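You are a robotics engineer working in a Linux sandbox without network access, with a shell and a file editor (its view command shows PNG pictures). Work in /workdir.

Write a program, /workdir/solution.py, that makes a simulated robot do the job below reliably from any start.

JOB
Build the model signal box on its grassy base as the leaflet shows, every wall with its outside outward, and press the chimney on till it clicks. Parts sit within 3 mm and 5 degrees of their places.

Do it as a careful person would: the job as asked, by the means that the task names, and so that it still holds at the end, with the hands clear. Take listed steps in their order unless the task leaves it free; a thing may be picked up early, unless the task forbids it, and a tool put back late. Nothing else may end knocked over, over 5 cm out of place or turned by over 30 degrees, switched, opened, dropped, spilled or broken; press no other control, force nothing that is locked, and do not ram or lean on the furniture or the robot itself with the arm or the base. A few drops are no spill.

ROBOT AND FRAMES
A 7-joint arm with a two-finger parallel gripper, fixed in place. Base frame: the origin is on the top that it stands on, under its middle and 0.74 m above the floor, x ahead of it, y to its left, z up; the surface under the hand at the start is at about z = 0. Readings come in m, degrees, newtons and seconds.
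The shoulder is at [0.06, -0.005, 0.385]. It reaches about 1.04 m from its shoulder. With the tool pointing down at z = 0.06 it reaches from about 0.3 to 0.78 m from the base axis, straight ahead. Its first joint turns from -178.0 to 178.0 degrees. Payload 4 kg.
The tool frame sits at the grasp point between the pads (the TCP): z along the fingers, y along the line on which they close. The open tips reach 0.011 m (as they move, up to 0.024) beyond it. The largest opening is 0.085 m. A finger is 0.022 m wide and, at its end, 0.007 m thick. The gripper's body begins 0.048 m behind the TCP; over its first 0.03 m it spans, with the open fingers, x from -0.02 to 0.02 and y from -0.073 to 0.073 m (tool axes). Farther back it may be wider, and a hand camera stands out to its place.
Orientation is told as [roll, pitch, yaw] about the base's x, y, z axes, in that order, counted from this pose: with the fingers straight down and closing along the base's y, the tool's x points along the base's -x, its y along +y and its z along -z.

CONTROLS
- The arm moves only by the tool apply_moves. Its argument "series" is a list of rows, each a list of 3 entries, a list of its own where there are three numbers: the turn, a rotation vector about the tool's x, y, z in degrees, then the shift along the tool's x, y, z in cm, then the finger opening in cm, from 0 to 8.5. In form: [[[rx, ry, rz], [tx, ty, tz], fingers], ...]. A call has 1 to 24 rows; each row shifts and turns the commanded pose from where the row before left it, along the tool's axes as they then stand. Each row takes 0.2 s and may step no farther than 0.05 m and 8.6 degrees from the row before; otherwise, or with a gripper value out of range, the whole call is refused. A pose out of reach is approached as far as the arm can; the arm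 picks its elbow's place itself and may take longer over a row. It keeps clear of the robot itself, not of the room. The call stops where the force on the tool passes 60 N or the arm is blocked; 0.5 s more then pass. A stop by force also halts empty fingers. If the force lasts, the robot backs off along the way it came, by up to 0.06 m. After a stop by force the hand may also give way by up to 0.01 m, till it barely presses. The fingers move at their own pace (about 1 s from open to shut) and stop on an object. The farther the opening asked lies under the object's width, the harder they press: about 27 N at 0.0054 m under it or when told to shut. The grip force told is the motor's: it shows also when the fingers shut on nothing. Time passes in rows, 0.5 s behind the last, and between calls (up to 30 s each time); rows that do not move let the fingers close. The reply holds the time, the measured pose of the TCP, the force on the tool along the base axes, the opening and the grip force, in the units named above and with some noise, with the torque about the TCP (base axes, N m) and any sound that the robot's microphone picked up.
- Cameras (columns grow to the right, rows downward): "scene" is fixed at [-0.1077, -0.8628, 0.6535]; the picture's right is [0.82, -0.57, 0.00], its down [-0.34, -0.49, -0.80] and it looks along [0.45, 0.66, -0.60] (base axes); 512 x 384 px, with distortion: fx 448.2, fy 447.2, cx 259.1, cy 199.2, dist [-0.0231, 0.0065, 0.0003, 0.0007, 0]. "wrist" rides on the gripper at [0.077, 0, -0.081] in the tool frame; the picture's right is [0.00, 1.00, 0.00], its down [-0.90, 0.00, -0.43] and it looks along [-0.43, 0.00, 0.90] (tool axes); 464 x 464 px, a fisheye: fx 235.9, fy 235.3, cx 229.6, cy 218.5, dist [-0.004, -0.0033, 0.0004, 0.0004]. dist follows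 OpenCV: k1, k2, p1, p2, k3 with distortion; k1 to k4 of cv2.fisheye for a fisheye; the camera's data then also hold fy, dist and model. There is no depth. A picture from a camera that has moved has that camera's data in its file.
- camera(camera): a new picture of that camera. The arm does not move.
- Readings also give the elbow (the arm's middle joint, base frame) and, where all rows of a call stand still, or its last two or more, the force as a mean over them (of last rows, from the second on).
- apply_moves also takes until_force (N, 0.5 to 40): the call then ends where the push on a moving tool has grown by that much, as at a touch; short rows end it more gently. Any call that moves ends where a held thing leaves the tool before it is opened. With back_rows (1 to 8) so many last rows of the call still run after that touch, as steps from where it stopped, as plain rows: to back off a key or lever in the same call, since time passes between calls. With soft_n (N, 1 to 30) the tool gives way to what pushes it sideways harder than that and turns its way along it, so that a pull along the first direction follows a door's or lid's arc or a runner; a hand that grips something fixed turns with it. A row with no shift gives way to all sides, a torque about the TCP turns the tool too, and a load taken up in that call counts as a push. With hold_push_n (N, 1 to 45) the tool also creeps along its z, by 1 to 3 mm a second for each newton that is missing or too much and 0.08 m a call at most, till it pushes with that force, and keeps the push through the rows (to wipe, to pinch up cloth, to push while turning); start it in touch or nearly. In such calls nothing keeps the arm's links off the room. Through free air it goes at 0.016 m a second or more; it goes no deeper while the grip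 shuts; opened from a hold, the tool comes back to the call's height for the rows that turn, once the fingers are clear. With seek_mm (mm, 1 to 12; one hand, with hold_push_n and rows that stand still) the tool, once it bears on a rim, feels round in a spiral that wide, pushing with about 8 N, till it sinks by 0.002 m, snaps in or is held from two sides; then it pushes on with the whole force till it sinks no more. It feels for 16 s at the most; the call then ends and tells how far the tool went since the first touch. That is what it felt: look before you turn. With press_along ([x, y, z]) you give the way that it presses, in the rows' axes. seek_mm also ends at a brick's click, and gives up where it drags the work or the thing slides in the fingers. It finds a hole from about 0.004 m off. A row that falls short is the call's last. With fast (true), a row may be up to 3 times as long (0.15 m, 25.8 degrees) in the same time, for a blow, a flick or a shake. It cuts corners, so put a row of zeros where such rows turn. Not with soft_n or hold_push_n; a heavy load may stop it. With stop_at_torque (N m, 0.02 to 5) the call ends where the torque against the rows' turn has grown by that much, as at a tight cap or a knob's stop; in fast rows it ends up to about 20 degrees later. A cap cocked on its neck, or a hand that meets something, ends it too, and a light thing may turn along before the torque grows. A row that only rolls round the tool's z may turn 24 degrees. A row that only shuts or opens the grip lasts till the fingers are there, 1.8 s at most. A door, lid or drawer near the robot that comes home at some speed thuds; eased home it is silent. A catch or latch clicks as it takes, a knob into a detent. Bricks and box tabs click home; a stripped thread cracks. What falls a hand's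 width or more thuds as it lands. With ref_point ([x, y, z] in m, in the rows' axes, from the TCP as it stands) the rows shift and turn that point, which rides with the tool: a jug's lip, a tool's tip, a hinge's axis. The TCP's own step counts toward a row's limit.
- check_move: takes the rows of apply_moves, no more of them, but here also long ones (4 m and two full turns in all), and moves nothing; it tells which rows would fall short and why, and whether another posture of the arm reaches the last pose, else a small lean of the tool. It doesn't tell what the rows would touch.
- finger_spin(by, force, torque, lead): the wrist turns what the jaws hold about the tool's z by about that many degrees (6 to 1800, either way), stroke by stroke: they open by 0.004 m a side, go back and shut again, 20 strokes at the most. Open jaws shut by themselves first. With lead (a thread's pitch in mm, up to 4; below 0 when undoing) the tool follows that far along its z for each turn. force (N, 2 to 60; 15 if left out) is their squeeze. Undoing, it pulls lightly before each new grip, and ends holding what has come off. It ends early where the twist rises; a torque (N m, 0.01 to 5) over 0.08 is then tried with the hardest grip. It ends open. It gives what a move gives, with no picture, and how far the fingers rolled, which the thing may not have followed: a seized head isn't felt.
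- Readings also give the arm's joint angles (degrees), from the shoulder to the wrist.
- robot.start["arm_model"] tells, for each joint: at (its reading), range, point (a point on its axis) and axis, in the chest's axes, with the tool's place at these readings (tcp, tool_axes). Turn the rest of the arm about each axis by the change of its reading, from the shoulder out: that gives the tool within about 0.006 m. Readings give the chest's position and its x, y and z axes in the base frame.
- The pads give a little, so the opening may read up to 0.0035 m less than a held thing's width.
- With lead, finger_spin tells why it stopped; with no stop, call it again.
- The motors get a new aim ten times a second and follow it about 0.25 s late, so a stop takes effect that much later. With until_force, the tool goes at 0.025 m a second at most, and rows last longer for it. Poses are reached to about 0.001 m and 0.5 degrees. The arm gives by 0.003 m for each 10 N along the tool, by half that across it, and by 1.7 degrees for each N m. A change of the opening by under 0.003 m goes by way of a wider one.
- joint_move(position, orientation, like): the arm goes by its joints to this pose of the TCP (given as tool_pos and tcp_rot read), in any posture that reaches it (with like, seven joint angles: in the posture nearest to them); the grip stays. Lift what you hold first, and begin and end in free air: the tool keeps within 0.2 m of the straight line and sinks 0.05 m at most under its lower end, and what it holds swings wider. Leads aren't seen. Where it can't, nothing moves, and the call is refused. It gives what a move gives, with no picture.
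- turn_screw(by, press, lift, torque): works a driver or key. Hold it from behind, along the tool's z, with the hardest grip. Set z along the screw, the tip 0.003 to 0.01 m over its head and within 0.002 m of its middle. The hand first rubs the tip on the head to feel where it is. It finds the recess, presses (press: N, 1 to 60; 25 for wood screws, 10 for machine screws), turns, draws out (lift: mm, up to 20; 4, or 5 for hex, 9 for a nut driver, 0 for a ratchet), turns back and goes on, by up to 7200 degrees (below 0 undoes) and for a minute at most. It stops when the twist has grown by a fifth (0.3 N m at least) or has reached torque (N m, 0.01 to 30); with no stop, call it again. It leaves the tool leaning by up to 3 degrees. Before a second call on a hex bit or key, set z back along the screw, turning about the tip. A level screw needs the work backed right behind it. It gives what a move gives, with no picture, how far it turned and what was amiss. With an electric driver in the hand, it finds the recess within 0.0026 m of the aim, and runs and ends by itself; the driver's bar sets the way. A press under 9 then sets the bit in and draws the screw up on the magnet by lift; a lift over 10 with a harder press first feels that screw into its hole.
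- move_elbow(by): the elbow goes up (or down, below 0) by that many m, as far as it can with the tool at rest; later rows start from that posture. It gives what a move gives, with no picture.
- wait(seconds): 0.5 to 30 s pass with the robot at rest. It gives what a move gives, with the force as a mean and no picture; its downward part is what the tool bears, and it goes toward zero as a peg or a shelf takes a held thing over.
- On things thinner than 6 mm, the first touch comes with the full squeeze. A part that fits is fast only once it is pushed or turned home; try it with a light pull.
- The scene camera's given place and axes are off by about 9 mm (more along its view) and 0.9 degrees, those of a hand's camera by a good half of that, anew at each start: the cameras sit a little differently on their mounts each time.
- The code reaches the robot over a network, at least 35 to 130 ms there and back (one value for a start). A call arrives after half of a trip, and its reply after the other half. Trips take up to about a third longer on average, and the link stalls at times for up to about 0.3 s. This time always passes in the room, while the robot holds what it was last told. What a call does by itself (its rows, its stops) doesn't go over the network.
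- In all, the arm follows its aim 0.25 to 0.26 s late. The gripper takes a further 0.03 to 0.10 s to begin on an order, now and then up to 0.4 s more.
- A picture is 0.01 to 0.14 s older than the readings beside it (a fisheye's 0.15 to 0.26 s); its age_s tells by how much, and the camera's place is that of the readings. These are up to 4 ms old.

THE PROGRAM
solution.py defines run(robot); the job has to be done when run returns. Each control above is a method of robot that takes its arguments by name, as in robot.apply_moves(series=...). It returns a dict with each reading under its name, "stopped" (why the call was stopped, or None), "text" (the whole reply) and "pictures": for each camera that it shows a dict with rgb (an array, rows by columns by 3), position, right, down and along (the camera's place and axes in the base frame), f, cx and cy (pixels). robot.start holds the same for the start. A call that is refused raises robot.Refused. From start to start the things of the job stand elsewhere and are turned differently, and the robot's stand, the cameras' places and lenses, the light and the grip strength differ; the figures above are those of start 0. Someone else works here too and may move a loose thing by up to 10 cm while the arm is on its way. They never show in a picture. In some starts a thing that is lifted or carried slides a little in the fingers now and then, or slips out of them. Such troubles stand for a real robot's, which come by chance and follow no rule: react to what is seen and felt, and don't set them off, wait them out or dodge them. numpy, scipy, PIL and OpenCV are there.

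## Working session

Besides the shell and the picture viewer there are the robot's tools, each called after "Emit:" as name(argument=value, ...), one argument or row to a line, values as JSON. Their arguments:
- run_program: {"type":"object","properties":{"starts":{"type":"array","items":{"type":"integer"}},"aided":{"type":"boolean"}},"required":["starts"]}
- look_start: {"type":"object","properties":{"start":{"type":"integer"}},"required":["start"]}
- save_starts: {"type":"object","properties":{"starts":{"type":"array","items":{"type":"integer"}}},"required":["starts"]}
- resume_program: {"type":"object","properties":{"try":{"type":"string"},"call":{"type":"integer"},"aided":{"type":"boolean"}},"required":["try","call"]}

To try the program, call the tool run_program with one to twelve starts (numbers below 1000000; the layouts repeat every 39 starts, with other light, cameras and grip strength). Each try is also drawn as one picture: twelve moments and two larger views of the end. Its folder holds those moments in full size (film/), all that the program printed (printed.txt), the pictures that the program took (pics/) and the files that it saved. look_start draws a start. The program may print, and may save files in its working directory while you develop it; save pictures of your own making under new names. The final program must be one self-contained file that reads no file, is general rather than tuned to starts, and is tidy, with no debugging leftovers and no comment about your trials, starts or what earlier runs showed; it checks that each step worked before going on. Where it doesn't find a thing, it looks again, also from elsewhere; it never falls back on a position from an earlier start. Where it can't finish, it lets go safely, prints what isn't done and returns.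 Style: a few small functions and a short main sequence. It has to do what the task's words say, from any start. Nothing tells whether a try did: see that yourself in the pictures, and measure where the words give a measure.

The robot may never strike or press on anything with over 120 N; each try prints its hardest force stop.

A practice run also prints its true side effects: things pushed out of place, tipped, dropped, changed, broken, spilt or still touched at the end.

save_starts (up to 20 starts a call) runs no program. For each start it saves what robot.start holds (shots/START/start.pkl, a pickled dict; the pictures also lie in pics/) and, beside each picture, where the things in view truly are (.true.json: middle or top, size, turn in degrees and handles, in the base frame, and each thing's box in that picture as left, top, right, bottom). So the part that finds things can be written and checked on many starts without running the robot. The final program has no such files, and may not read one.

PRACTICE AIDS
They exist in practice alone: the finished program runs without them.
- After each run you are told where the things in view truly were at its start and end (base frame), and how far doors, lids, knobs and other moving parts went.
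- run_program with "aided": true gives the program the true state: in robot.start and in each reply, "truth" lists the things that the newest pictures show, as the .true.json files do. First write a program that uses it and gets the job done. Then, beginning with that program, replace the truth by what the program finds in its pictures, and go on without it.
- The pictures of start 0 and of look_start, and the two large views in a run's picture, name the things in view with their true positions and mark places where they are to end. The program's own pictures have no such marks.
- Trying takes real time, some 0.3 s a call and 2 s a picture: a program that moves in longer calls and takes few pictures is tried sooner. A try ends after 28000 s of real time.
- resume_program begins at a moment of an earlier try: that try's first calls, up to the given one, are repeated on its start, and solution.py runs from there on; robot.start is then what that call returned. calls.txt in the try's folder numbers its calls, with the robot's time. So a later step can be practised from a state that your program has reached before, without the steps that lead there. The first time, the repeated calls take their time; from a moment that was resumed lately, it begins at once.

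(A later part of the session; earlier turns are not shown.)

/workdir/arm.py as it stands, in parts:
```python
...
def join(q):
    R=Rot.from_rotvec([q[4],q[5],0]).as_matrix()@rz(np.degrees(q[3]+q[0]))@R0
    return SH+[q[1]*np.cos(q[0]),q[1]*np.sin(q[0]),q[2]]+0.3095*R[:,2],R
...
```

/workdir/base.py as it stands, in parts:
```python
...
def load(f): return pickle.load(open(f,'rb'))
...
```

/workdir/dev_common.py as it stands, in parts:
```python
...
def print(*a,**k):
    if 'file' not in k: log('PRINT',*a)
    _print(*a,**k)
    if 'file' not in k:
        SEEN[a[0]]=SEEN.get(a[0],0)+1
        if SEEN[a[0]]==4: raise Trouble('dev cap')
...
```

View /workdir/pics/ver0.png

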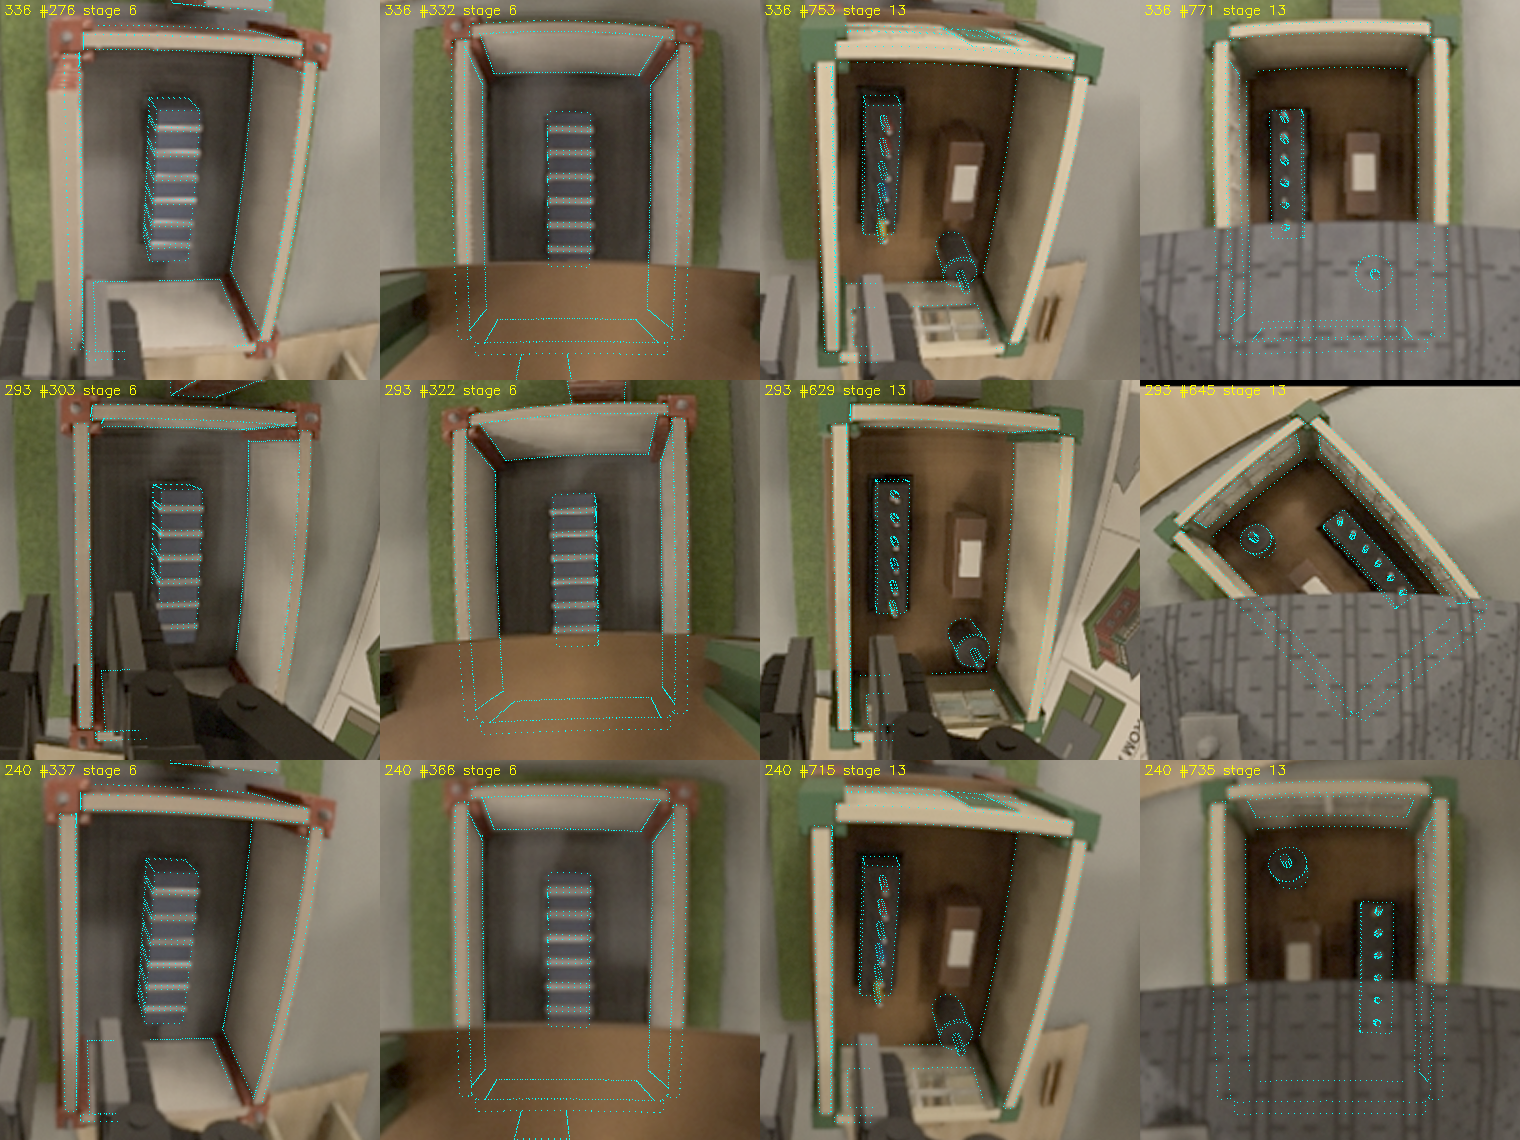

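View /workdir/pics/ver1.png

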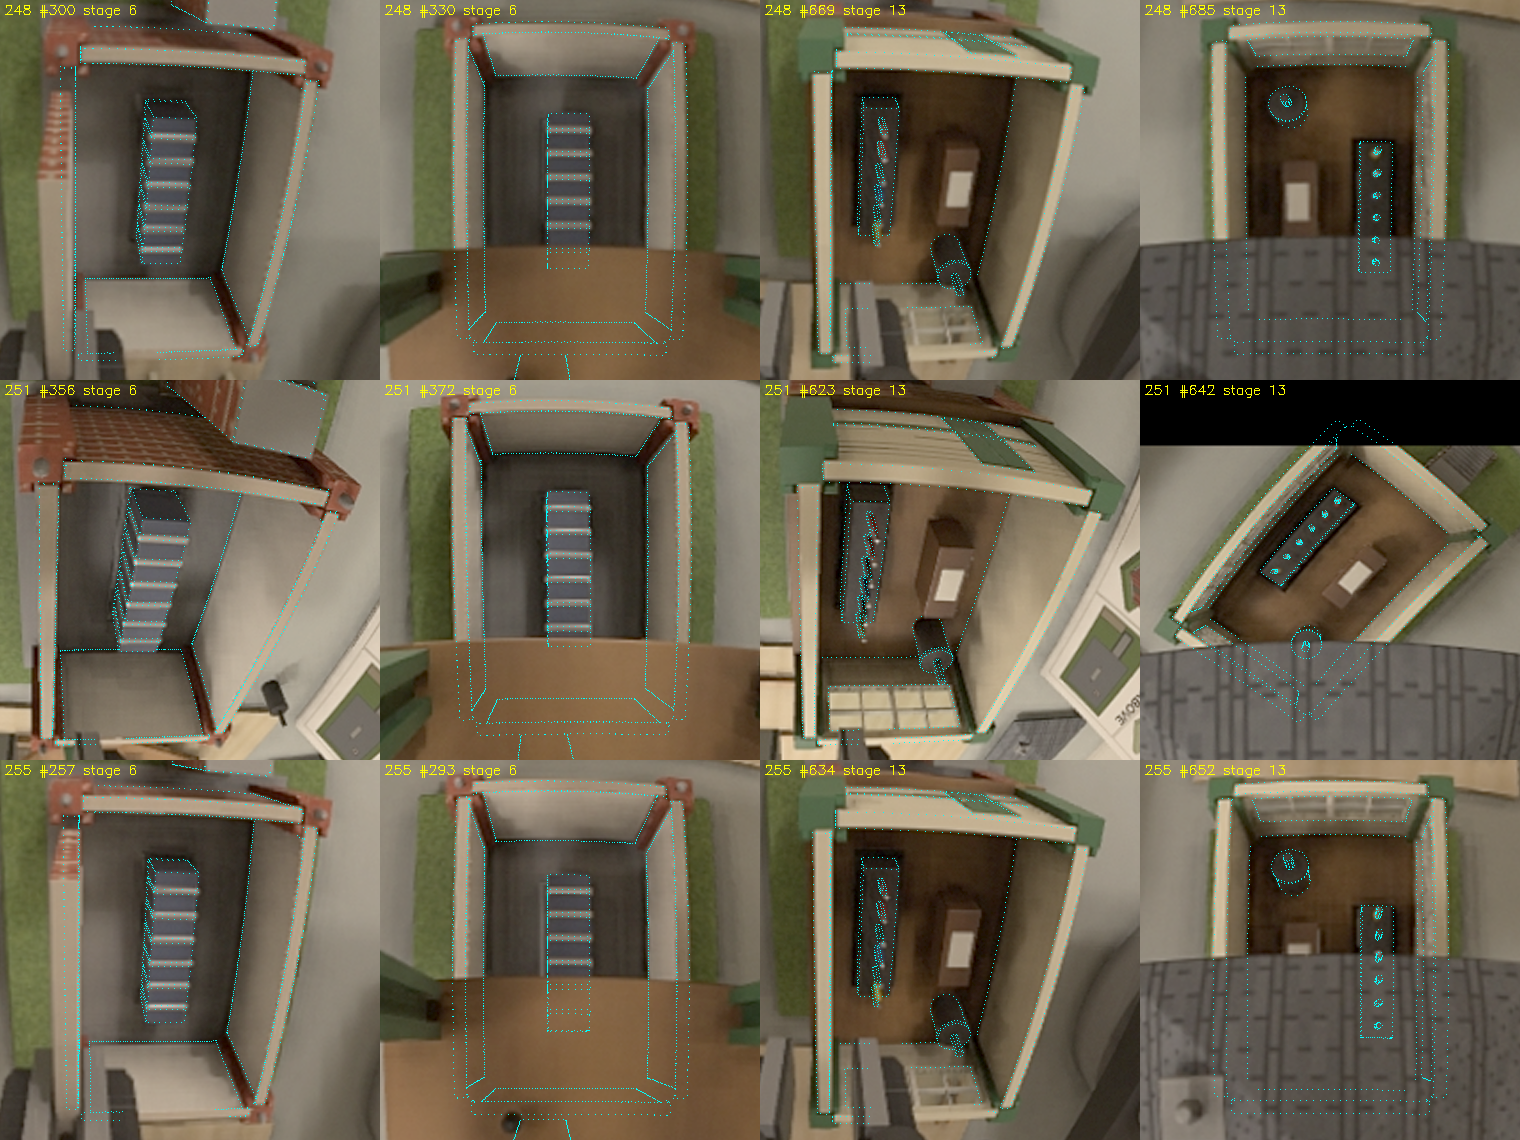

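View /workdir/pics/ver2.png

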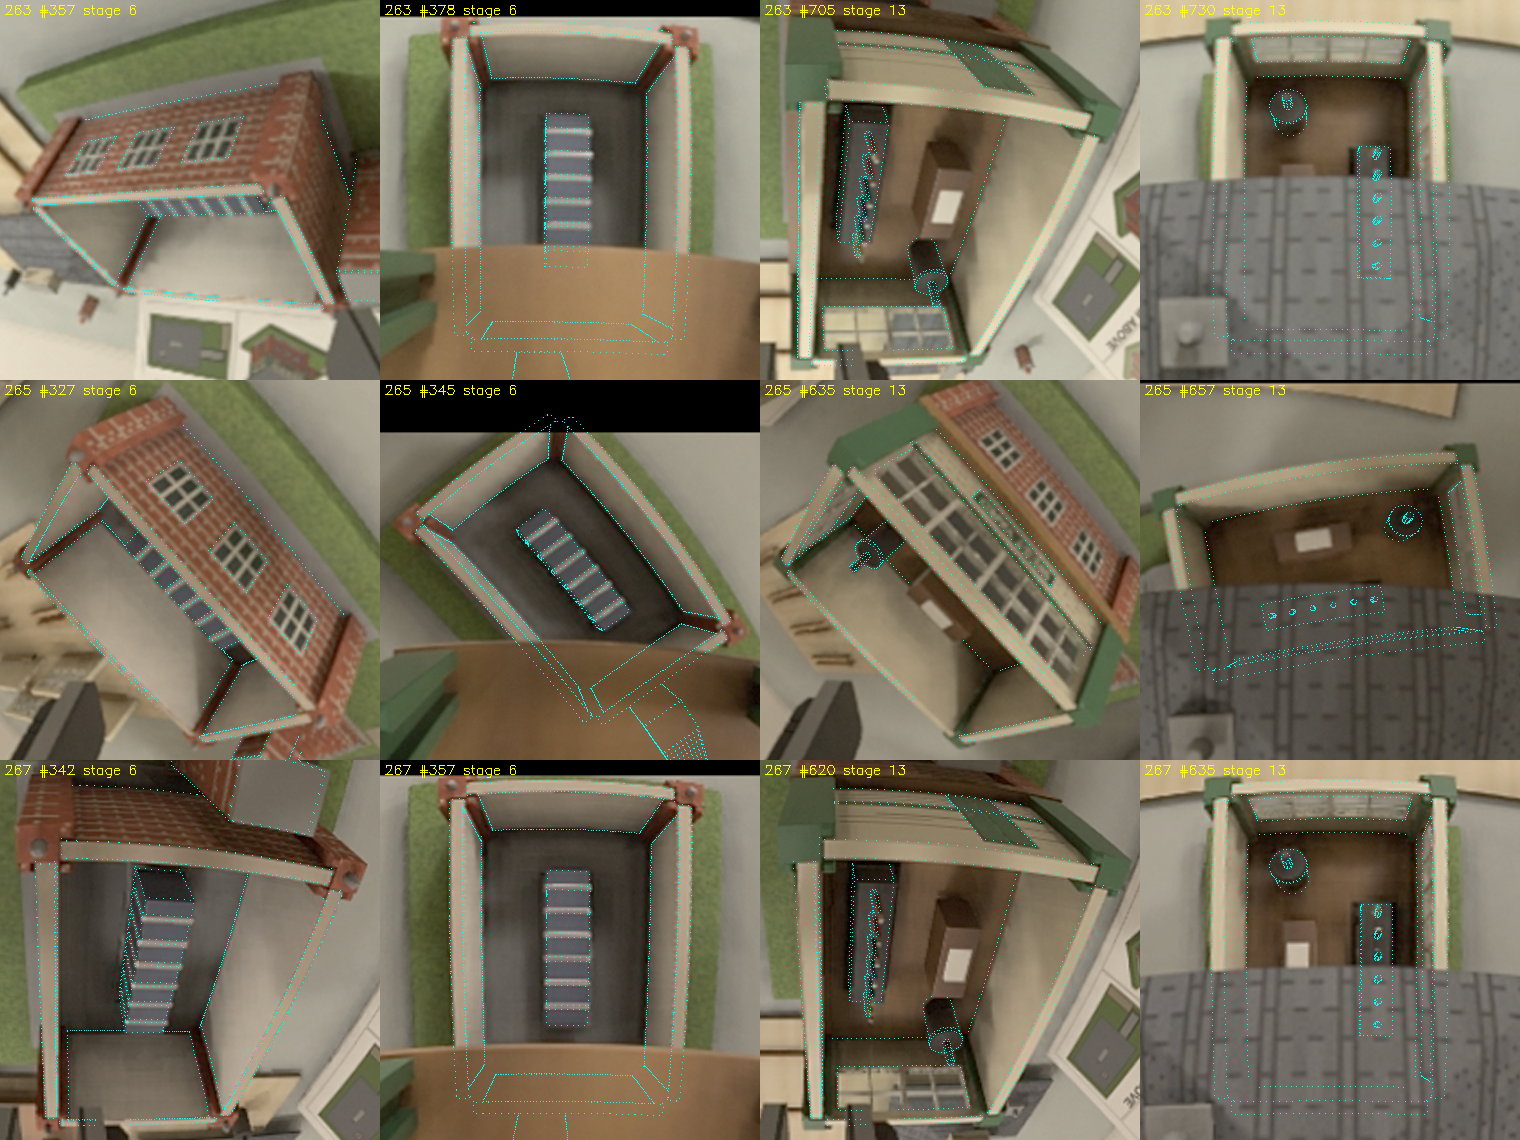

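View /workdir/pics/ver3.png

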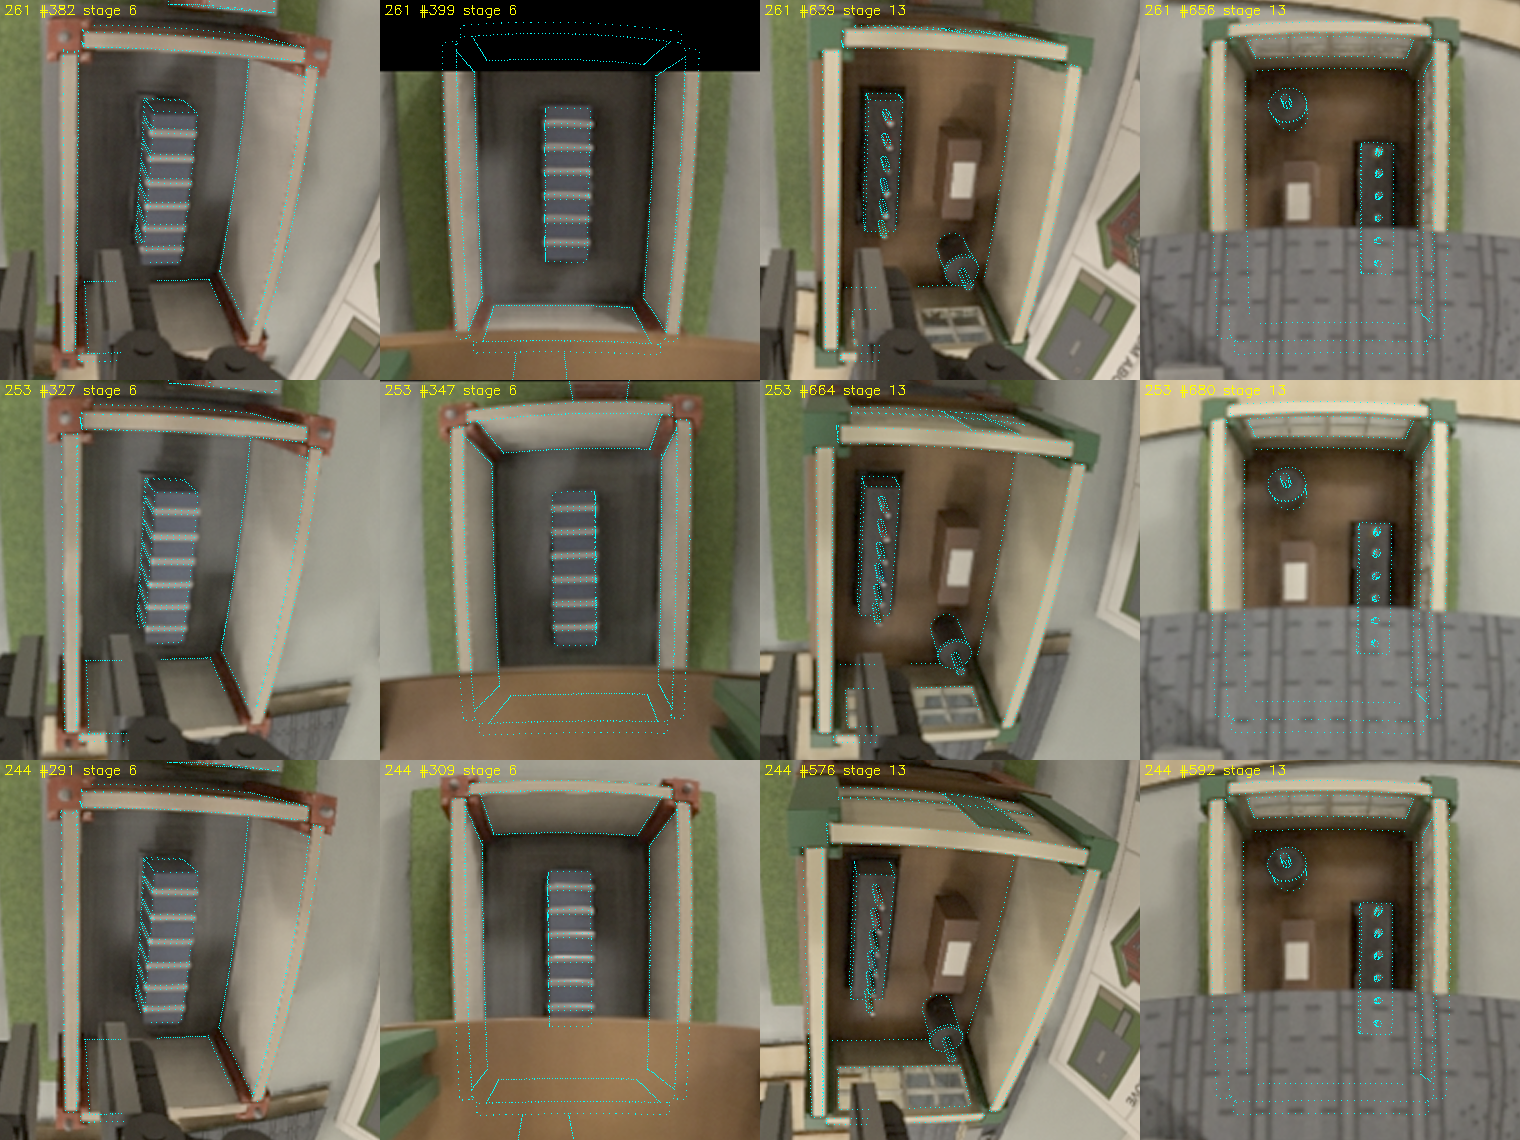

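View /workdir/pics/a.png

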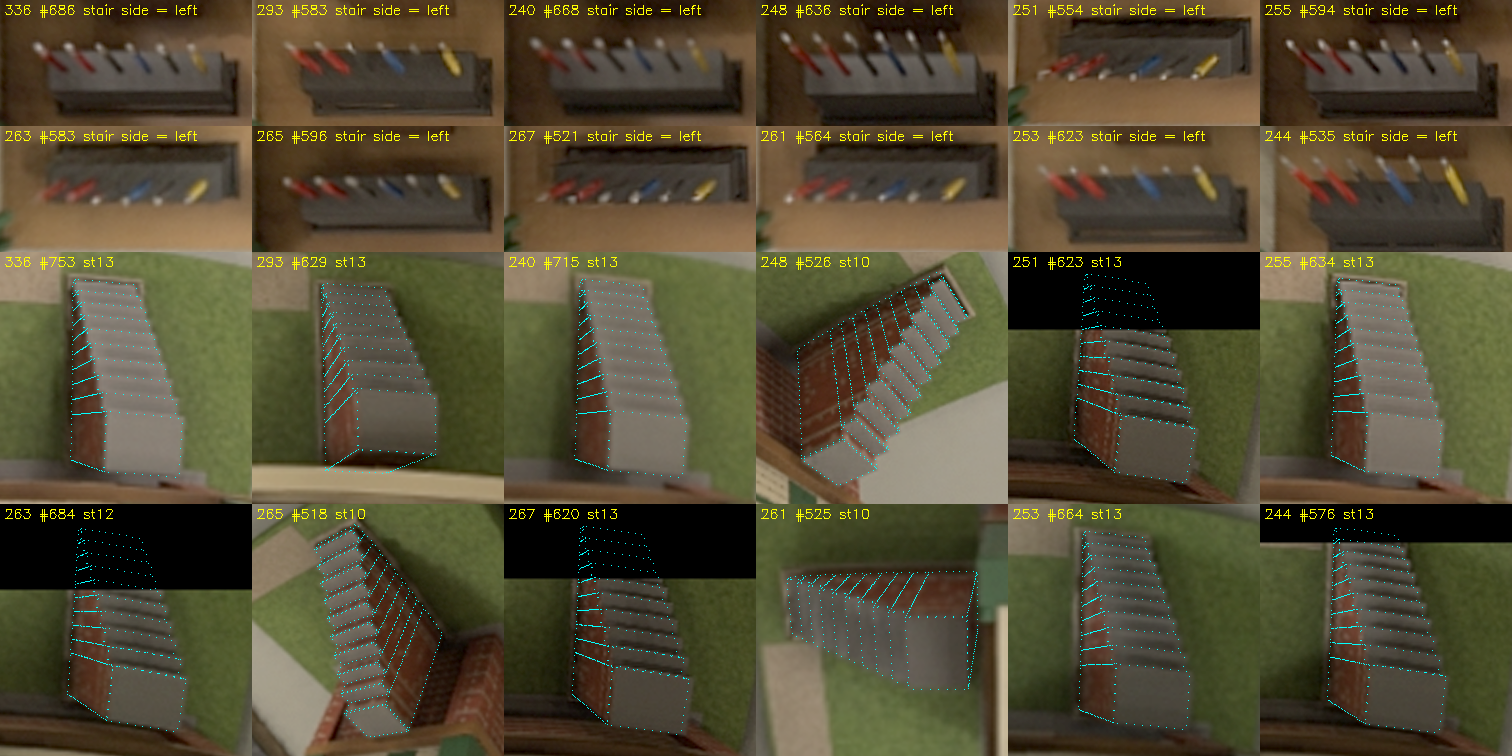

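```bash
cd /workdir; ls runs/035_start253; for d in runs/035_start*; do echo "$d: $(grep -ho -i 'heard[^|]\{0,40\}' $d/replies.txt 2>/dev/null | cut -c1-40 | sort | uniq -c | head -5 | tr '\n' ';') | printed: $(head -c 200 $d/printed.txt | tr '\n' ';')"; done
```

```text
calls.txt
film
film.png
pics
printed.txt
solution.py
runs/035_start240:  | printed: 
runs/035_start244:  | printed: 
runs/035_start248:  | printed: 
runs/035_start251:  | printed: 
runs/035_start253:  | printed: base: the views of it disagree;stove: it has slipped;
runs/035_start255:  | printed: 
runs/035_start261:  | printed: 
runs/035_start263:  | printed: 
runs/035_start265:  | printed: 
runs/035_start267:  | printed: 
runs/035_start293:  | printed: 
runs/035_start336:  | printed: 
```

```bash
cd /workdir && wc -l solution.py && grep -n -i -E "open\(|pickle|imwrite|imread|truth|np\.load|np\.save|os\.|start [0-9]|trial|debug|todo" solution.py | head; grep -n -E "^(import|from) " solution.py; sed -n 1,22p solution.py; tail -45 solution.py; grep -n -i -E "snap|click" solution.py | head
```

```text
1640 solution.py
7:import collections
8:import contextlib
9:import functools
10:import itertools
12:import cv2
13:import numpy as np
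14:from numpy.linalg import inv, norm
15:from scipy.optimize import linprog
16:from scipy.spatial.transform import Rotation
"""Builds the model signal box on its base, in the leaflet's order.

Every thing is a simple solid that is fitted to the pictures of the hand camera. Each part is looked at, taken, felt
into its seat and looked at again; one that lies awkwardly is set down and taken anew on its way.
Lengths are in mm, angles in degrees, forces in N, and poses are 4x4 matrices in the base frame.
"""
import collections
import contextlib
import functools
import itertools

import cv2
import numpy as np
from numpy.linalg import inv, norm
from scipy.optimize import linprog
from scipy.spatial.transform import Rotation


# ---------------------------------------------------------------- poses and solids

def pose(at=(0, 0, 0), **turns):
    """A 4x4 pose at a place, turned about its own axes in the order given."""
            return False
    bench.carrier[name], bench.failed = host, []
    bench.built.append(name)
    return True


def persist(step, bench, name):
    """Repeats a step with a part till it is done, and starts over after trouble."""
    trouble = None
    for turn in range(24):
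        try:
            if trouble:
                recover(bench, turn)
            trouble = None
            if step(bench, name):
                return
        except Trouble as error:
            trouble = error
            print(f'{name}: {trouble}')
    raise Trouble(f'the {name} keeps failing')


def withdraw(arm):
    """Lets go of whatever is held, at the first touch below it, and lifts the hand clear."""
    if arm.load:
        arm.load = []
        arm.feel((0, 0, -arm.tool[2, 3]), 4, 3)
        arm.grip(arm.width + 10)
    arm.feel((0, 0, 100), 10, 20)


def run(robot):
    bench = Bench(robot)
    try:
        get_ready(bench)
        for name in 'stove', 'lever frame', 'chimney':
            persist(set_aside, bench, name)
        for _ in range(3 * len(PLACES)):
            if bench.left():
                persist(build_in, bench, bench.left()[0])
    except Exception as trouble:
        print(f'Stopped: {trouble}')
    withdraw(bench.arm)
    if bench.left():
        print('Not in place:', ', '.join(bench.left()))
1466:def press(arm, till_click):
1468:    for force in (8, 14, 20, 28) if till_click else (7,):
1470:        if not till_click or 'snap' in arm.heard or 'click' in arm.heard:
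1472:    raise Trouble('it does not click')
```

```bash
cd /workdir && sed -n 1464,1474p solution.py; sed -n 1540,1600p solution.py; for d in runs/035_start*; do cmp $d/solution.py solution.py && echo -n "same "; done; echo; tail -12 runs/035_start253/calls.txt | cut -c1-200; echo; for d in runs/035_start*; do echo "$d snap:$(grep -c -i -E 'snap|click' $d/calls.txt) thud:$(grep -c -i thud $d/calls.txt) last: $(tail -1 $d/calls.txt | cut -c1-60)"; done
```

```text
def press(arm, till_click):
    """Pushes the held part home."""
    for force in (8, 14, 20, 28) if till_click else (7,):
        arm.feel((0, 0, -8), force)
        if not till_click or 'snap' in arm.heard or 'click' in arm.heard:
            return
    raise Trouble('it does not click')




def set_aside(bench, name):
    """Moves a part that is not handy to the bare table, if it can, while the house is still low."""
    world = bench.world
    if name not in world or not handy(world, name):
        views = locate(bench, name)
        ways = [] if handy(world, name) else [rests(name)[0], stances(name, world[name])[0]]
        move = next((move for way in ways
                     for move in moves(name, world[name], stopovers(world, name, way), things(world, name), 62, bench.failed)), None)
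        if move:
            carry(bench, name, move, views, False)
    return True


def drag(bench, name, goal, path):
    """Slides a fallen wall along, with the fingertips on its face."""
    arm = bench.arm
    arm.opening = 0
    bench.failed.append(path[0])
    arm.travel(raised(path[0], 10), bench.things())
    if arm.feel((0, 0, -25), 2, 2):
        arm.follow(list(raised(path, arm.aim[2, 3] - path[0][2, 3])), hold_push_n=3.5, press_along=(-path[0][2, :3]).tolist())
        bench.world[name] = goal
    arm.feel((0, 0, 40), 10, 10, rest=2)


def make_room(bench, name):
    """Gives the fingers room at a part: drags it away if it is a wall, or else moves a loose neighbour farther off."""
    world, tries = bench.world, len(bench.failed)
    for goal, path in itertools.islice(drags(world, name), tries // 2, 3) if name in RACK_SLOTS else ():
        return drag(bench, name, goal, path)
    for other in neighbours(world, name, bench.left()):
        views = locate(bench, other)
        waits = [T for T in stopovers(world, other, stances(other, world[other])[0]) if distance(world, other, T, name) > 25]
        for move in moves(other, world[other], waits, things(world, other), 62, bench.failed):
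            return carry(bench, other, move, views, False)
    raise Trouble('there is no way to take it')


def build_in(bench, name):
    """Makes one move with a part. Tells whether it is in its place now, or has to wait for the part that takes it."""
    host = PLACES[name][0]
    if host not in ['base', *bench.built]:
        return True
    views = locate(bench, name)
    if not in_place(bench.world, name):
        for other in neighbours(bench.world, name, bench.left()) if name in bench.strays else ():
            if not sight(bench, other, views, bench.world[other]):
                locate(bench, other)
        plans = ((stops, plan(bench.world, name, stops, bench.failed, bench.visited[name])) for stops in range(4))
        stops, move = next((pair for pair in plans if pair[1]), (4, None))
        bench.visited[name].append((bench.world[name], stops))
        if name in RACK_SLOTS and (not move or len(bench.failed) % 3 == 2 and not stands(name, bench.world[name])):
            move = rescue(bench.world, name, bench.failed) or move
        if not (carry(bench, name, move, views, not stops) if move else make_room(bench, name)):
            return False
    bench.carrier[name], bench.failed = host, []
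    bench.built.append(name)
    return True

same same same same same same same same same same same same 
705 1227.5 s apply_moves
706 1228.5 s apply_moves
707 1229.5 s apply_moves
708 1230.5 s apply_moves
709 1231.5 s apply_moves
710 1233.5 s apply_moves
711 1235.1 s apply_moves
712 1236.6 s apply_moves
713 1237.6 s apply_moves
714 1239.6 s apply_moves
715 1239.7 s camera
716 1244.5 s apply_moves

runs/035_start240 snap:0 thud:0 last: 739 1289.9 s apply_moves
runs/035_start244 snap:0 thud:0 last: 606 1058.7 s apply_moves
runs/035_start248 snap:0 thud:0 last: 692 1274.8 s apply_moves
runs/035_start251 snap:0 thud:0 last: 643 1144.0 s apply_moves
runs/035_start253 snap:0 thud:0 last: 716 1244.5 s apply_moves
runs/035_start255 snap:0 thud:0 last: 643 1159.4 s apply_moves
runs/035_start261 snap:0 thud:0 last: 698 1258.5 s apply_moves
runs/035_start263 snap:0 thud:0 last: 736 1292.0 s apply_moves
runs/035_start265 snap:0 thud:0 last: 666 1259.7 s apply_moves
runs/035_start267 snap:0 thud:0 last: 639 1097.9 s apply_moves
runs/035_start293 snap:0 thud:0 last: 688 1232.6 s apply_moves
runs/035_start336 snap:0 thud:0 last: 776 1442.0 s apply_moves
```

```bash
cd /workdir && grep -n -B6 -A2 "has slipped" solution.py | cut -c1-170; python3 - <<'E'
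import pickle
d=pickle.load(open('/workdir/runs/ver_35_253.pkl','rb'))
print(' '.join(f'{n}:{s}' for n,s in d['near'] if 6<=s<=9))
E
ls runs/035_start253/pics | grep wrist.png | sed 's/_wrist.png//' | sort -n | awk '$1>340 && $1<480' | tr '\n' ' '
```

```text
837-            aim = path[min(i + 24, len(rows))]
838-            off = apart(aim, self.tool)
839-            stopped = reply['stopped'] or np.greater(off, (18, 5)).any()
840-            self.aim = self.tool if stopped or (rest > 1 and np.greater(off, (3.5, 1)).any()) else aim
841-            if self.load and abs(self.width - self.hold) > 2.5:
842-                self.hold = self.width
843:                raise Trouble('it has slipped')
844-            if stopped:
845-                return False
327:6 347:6 368:7 424:7 441:8 462:8 497:9 501:9 520:9
347 368 372 376 387 390 393 396 399 402 407 411 415 424 441 445 449 462 
```

```bash
cd /workdir && python3 - <<'E'
import cv2,numpy as np,glob
ims=[]
for n in (368,372,376,387,390,393,396,399,402,407,411,415):
    f=glob.glob(f'runs/035_start253/pics/*{n}_wrist.png')[0]
    im=cv2.resize(cv2.imread(f),(380,380),interpolation=cv2.INTER_AREA)
    cv2.putText(im,str(n),(5,18),0,.6,(0,255,255),1); ims.append(im)
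cv2.imwrite('pics/slip253.png',np.vstack([np.hstack(ims[i:i+4]) for i in (0,4,8)]))
E
```

```text
(no output)
```

View /workdir/pics/slip253.png

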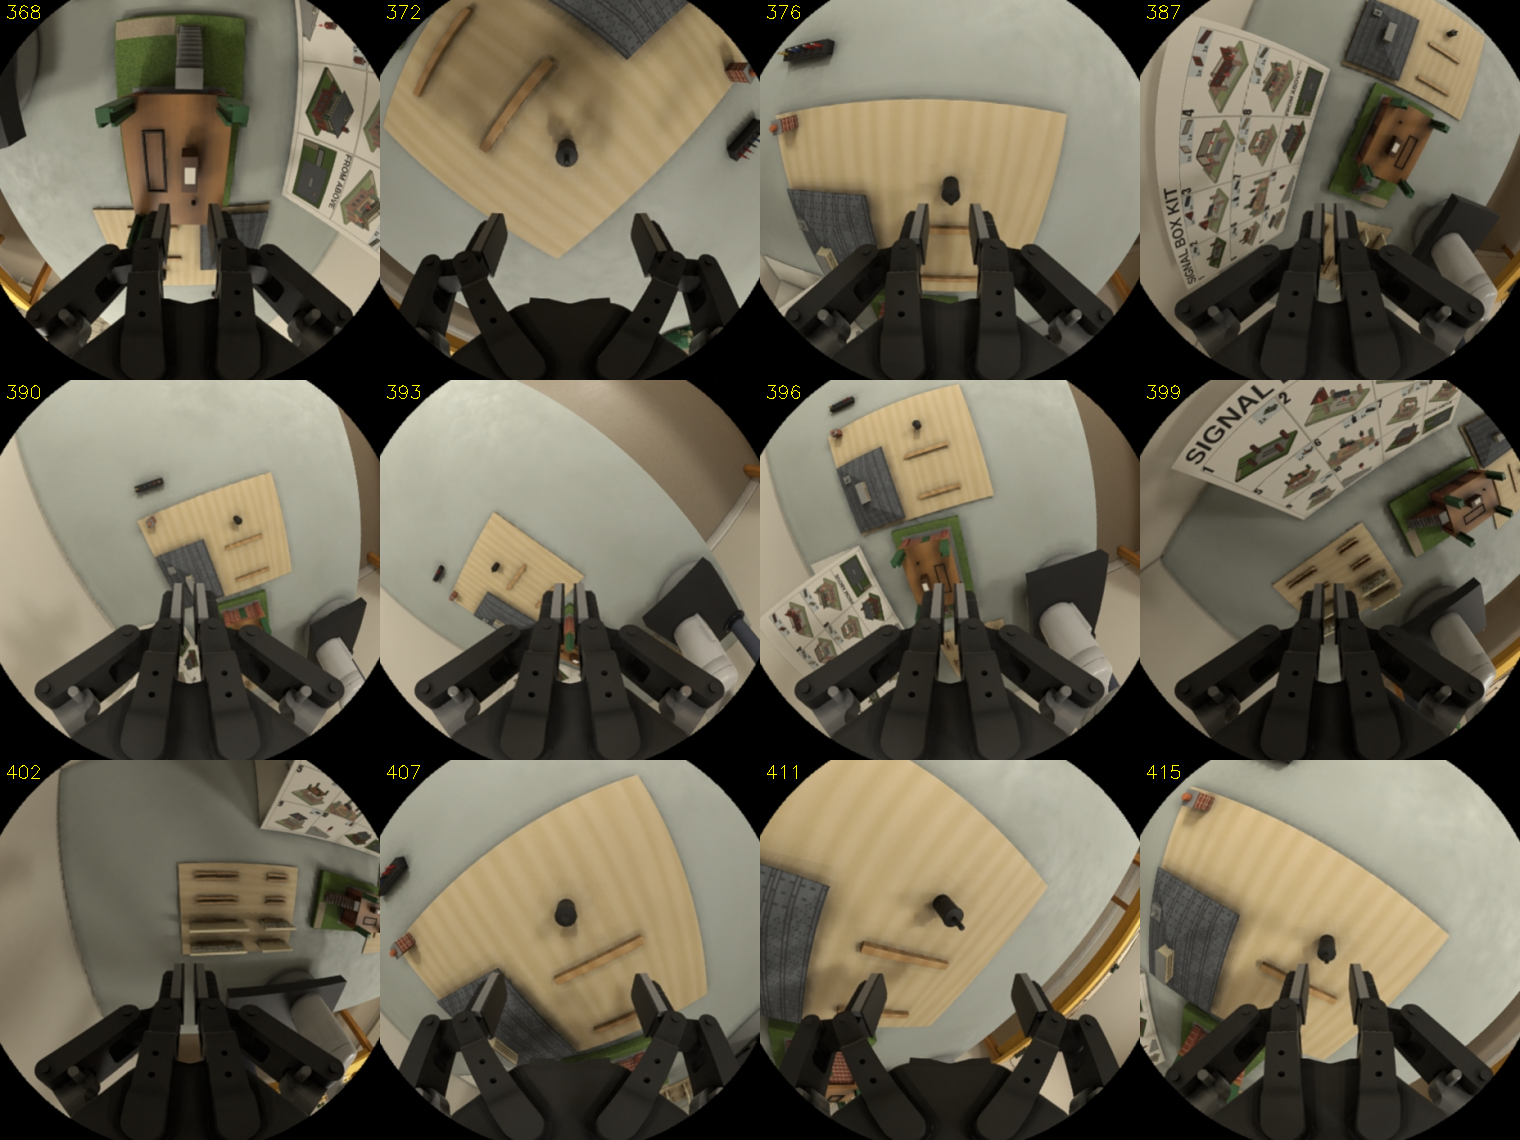

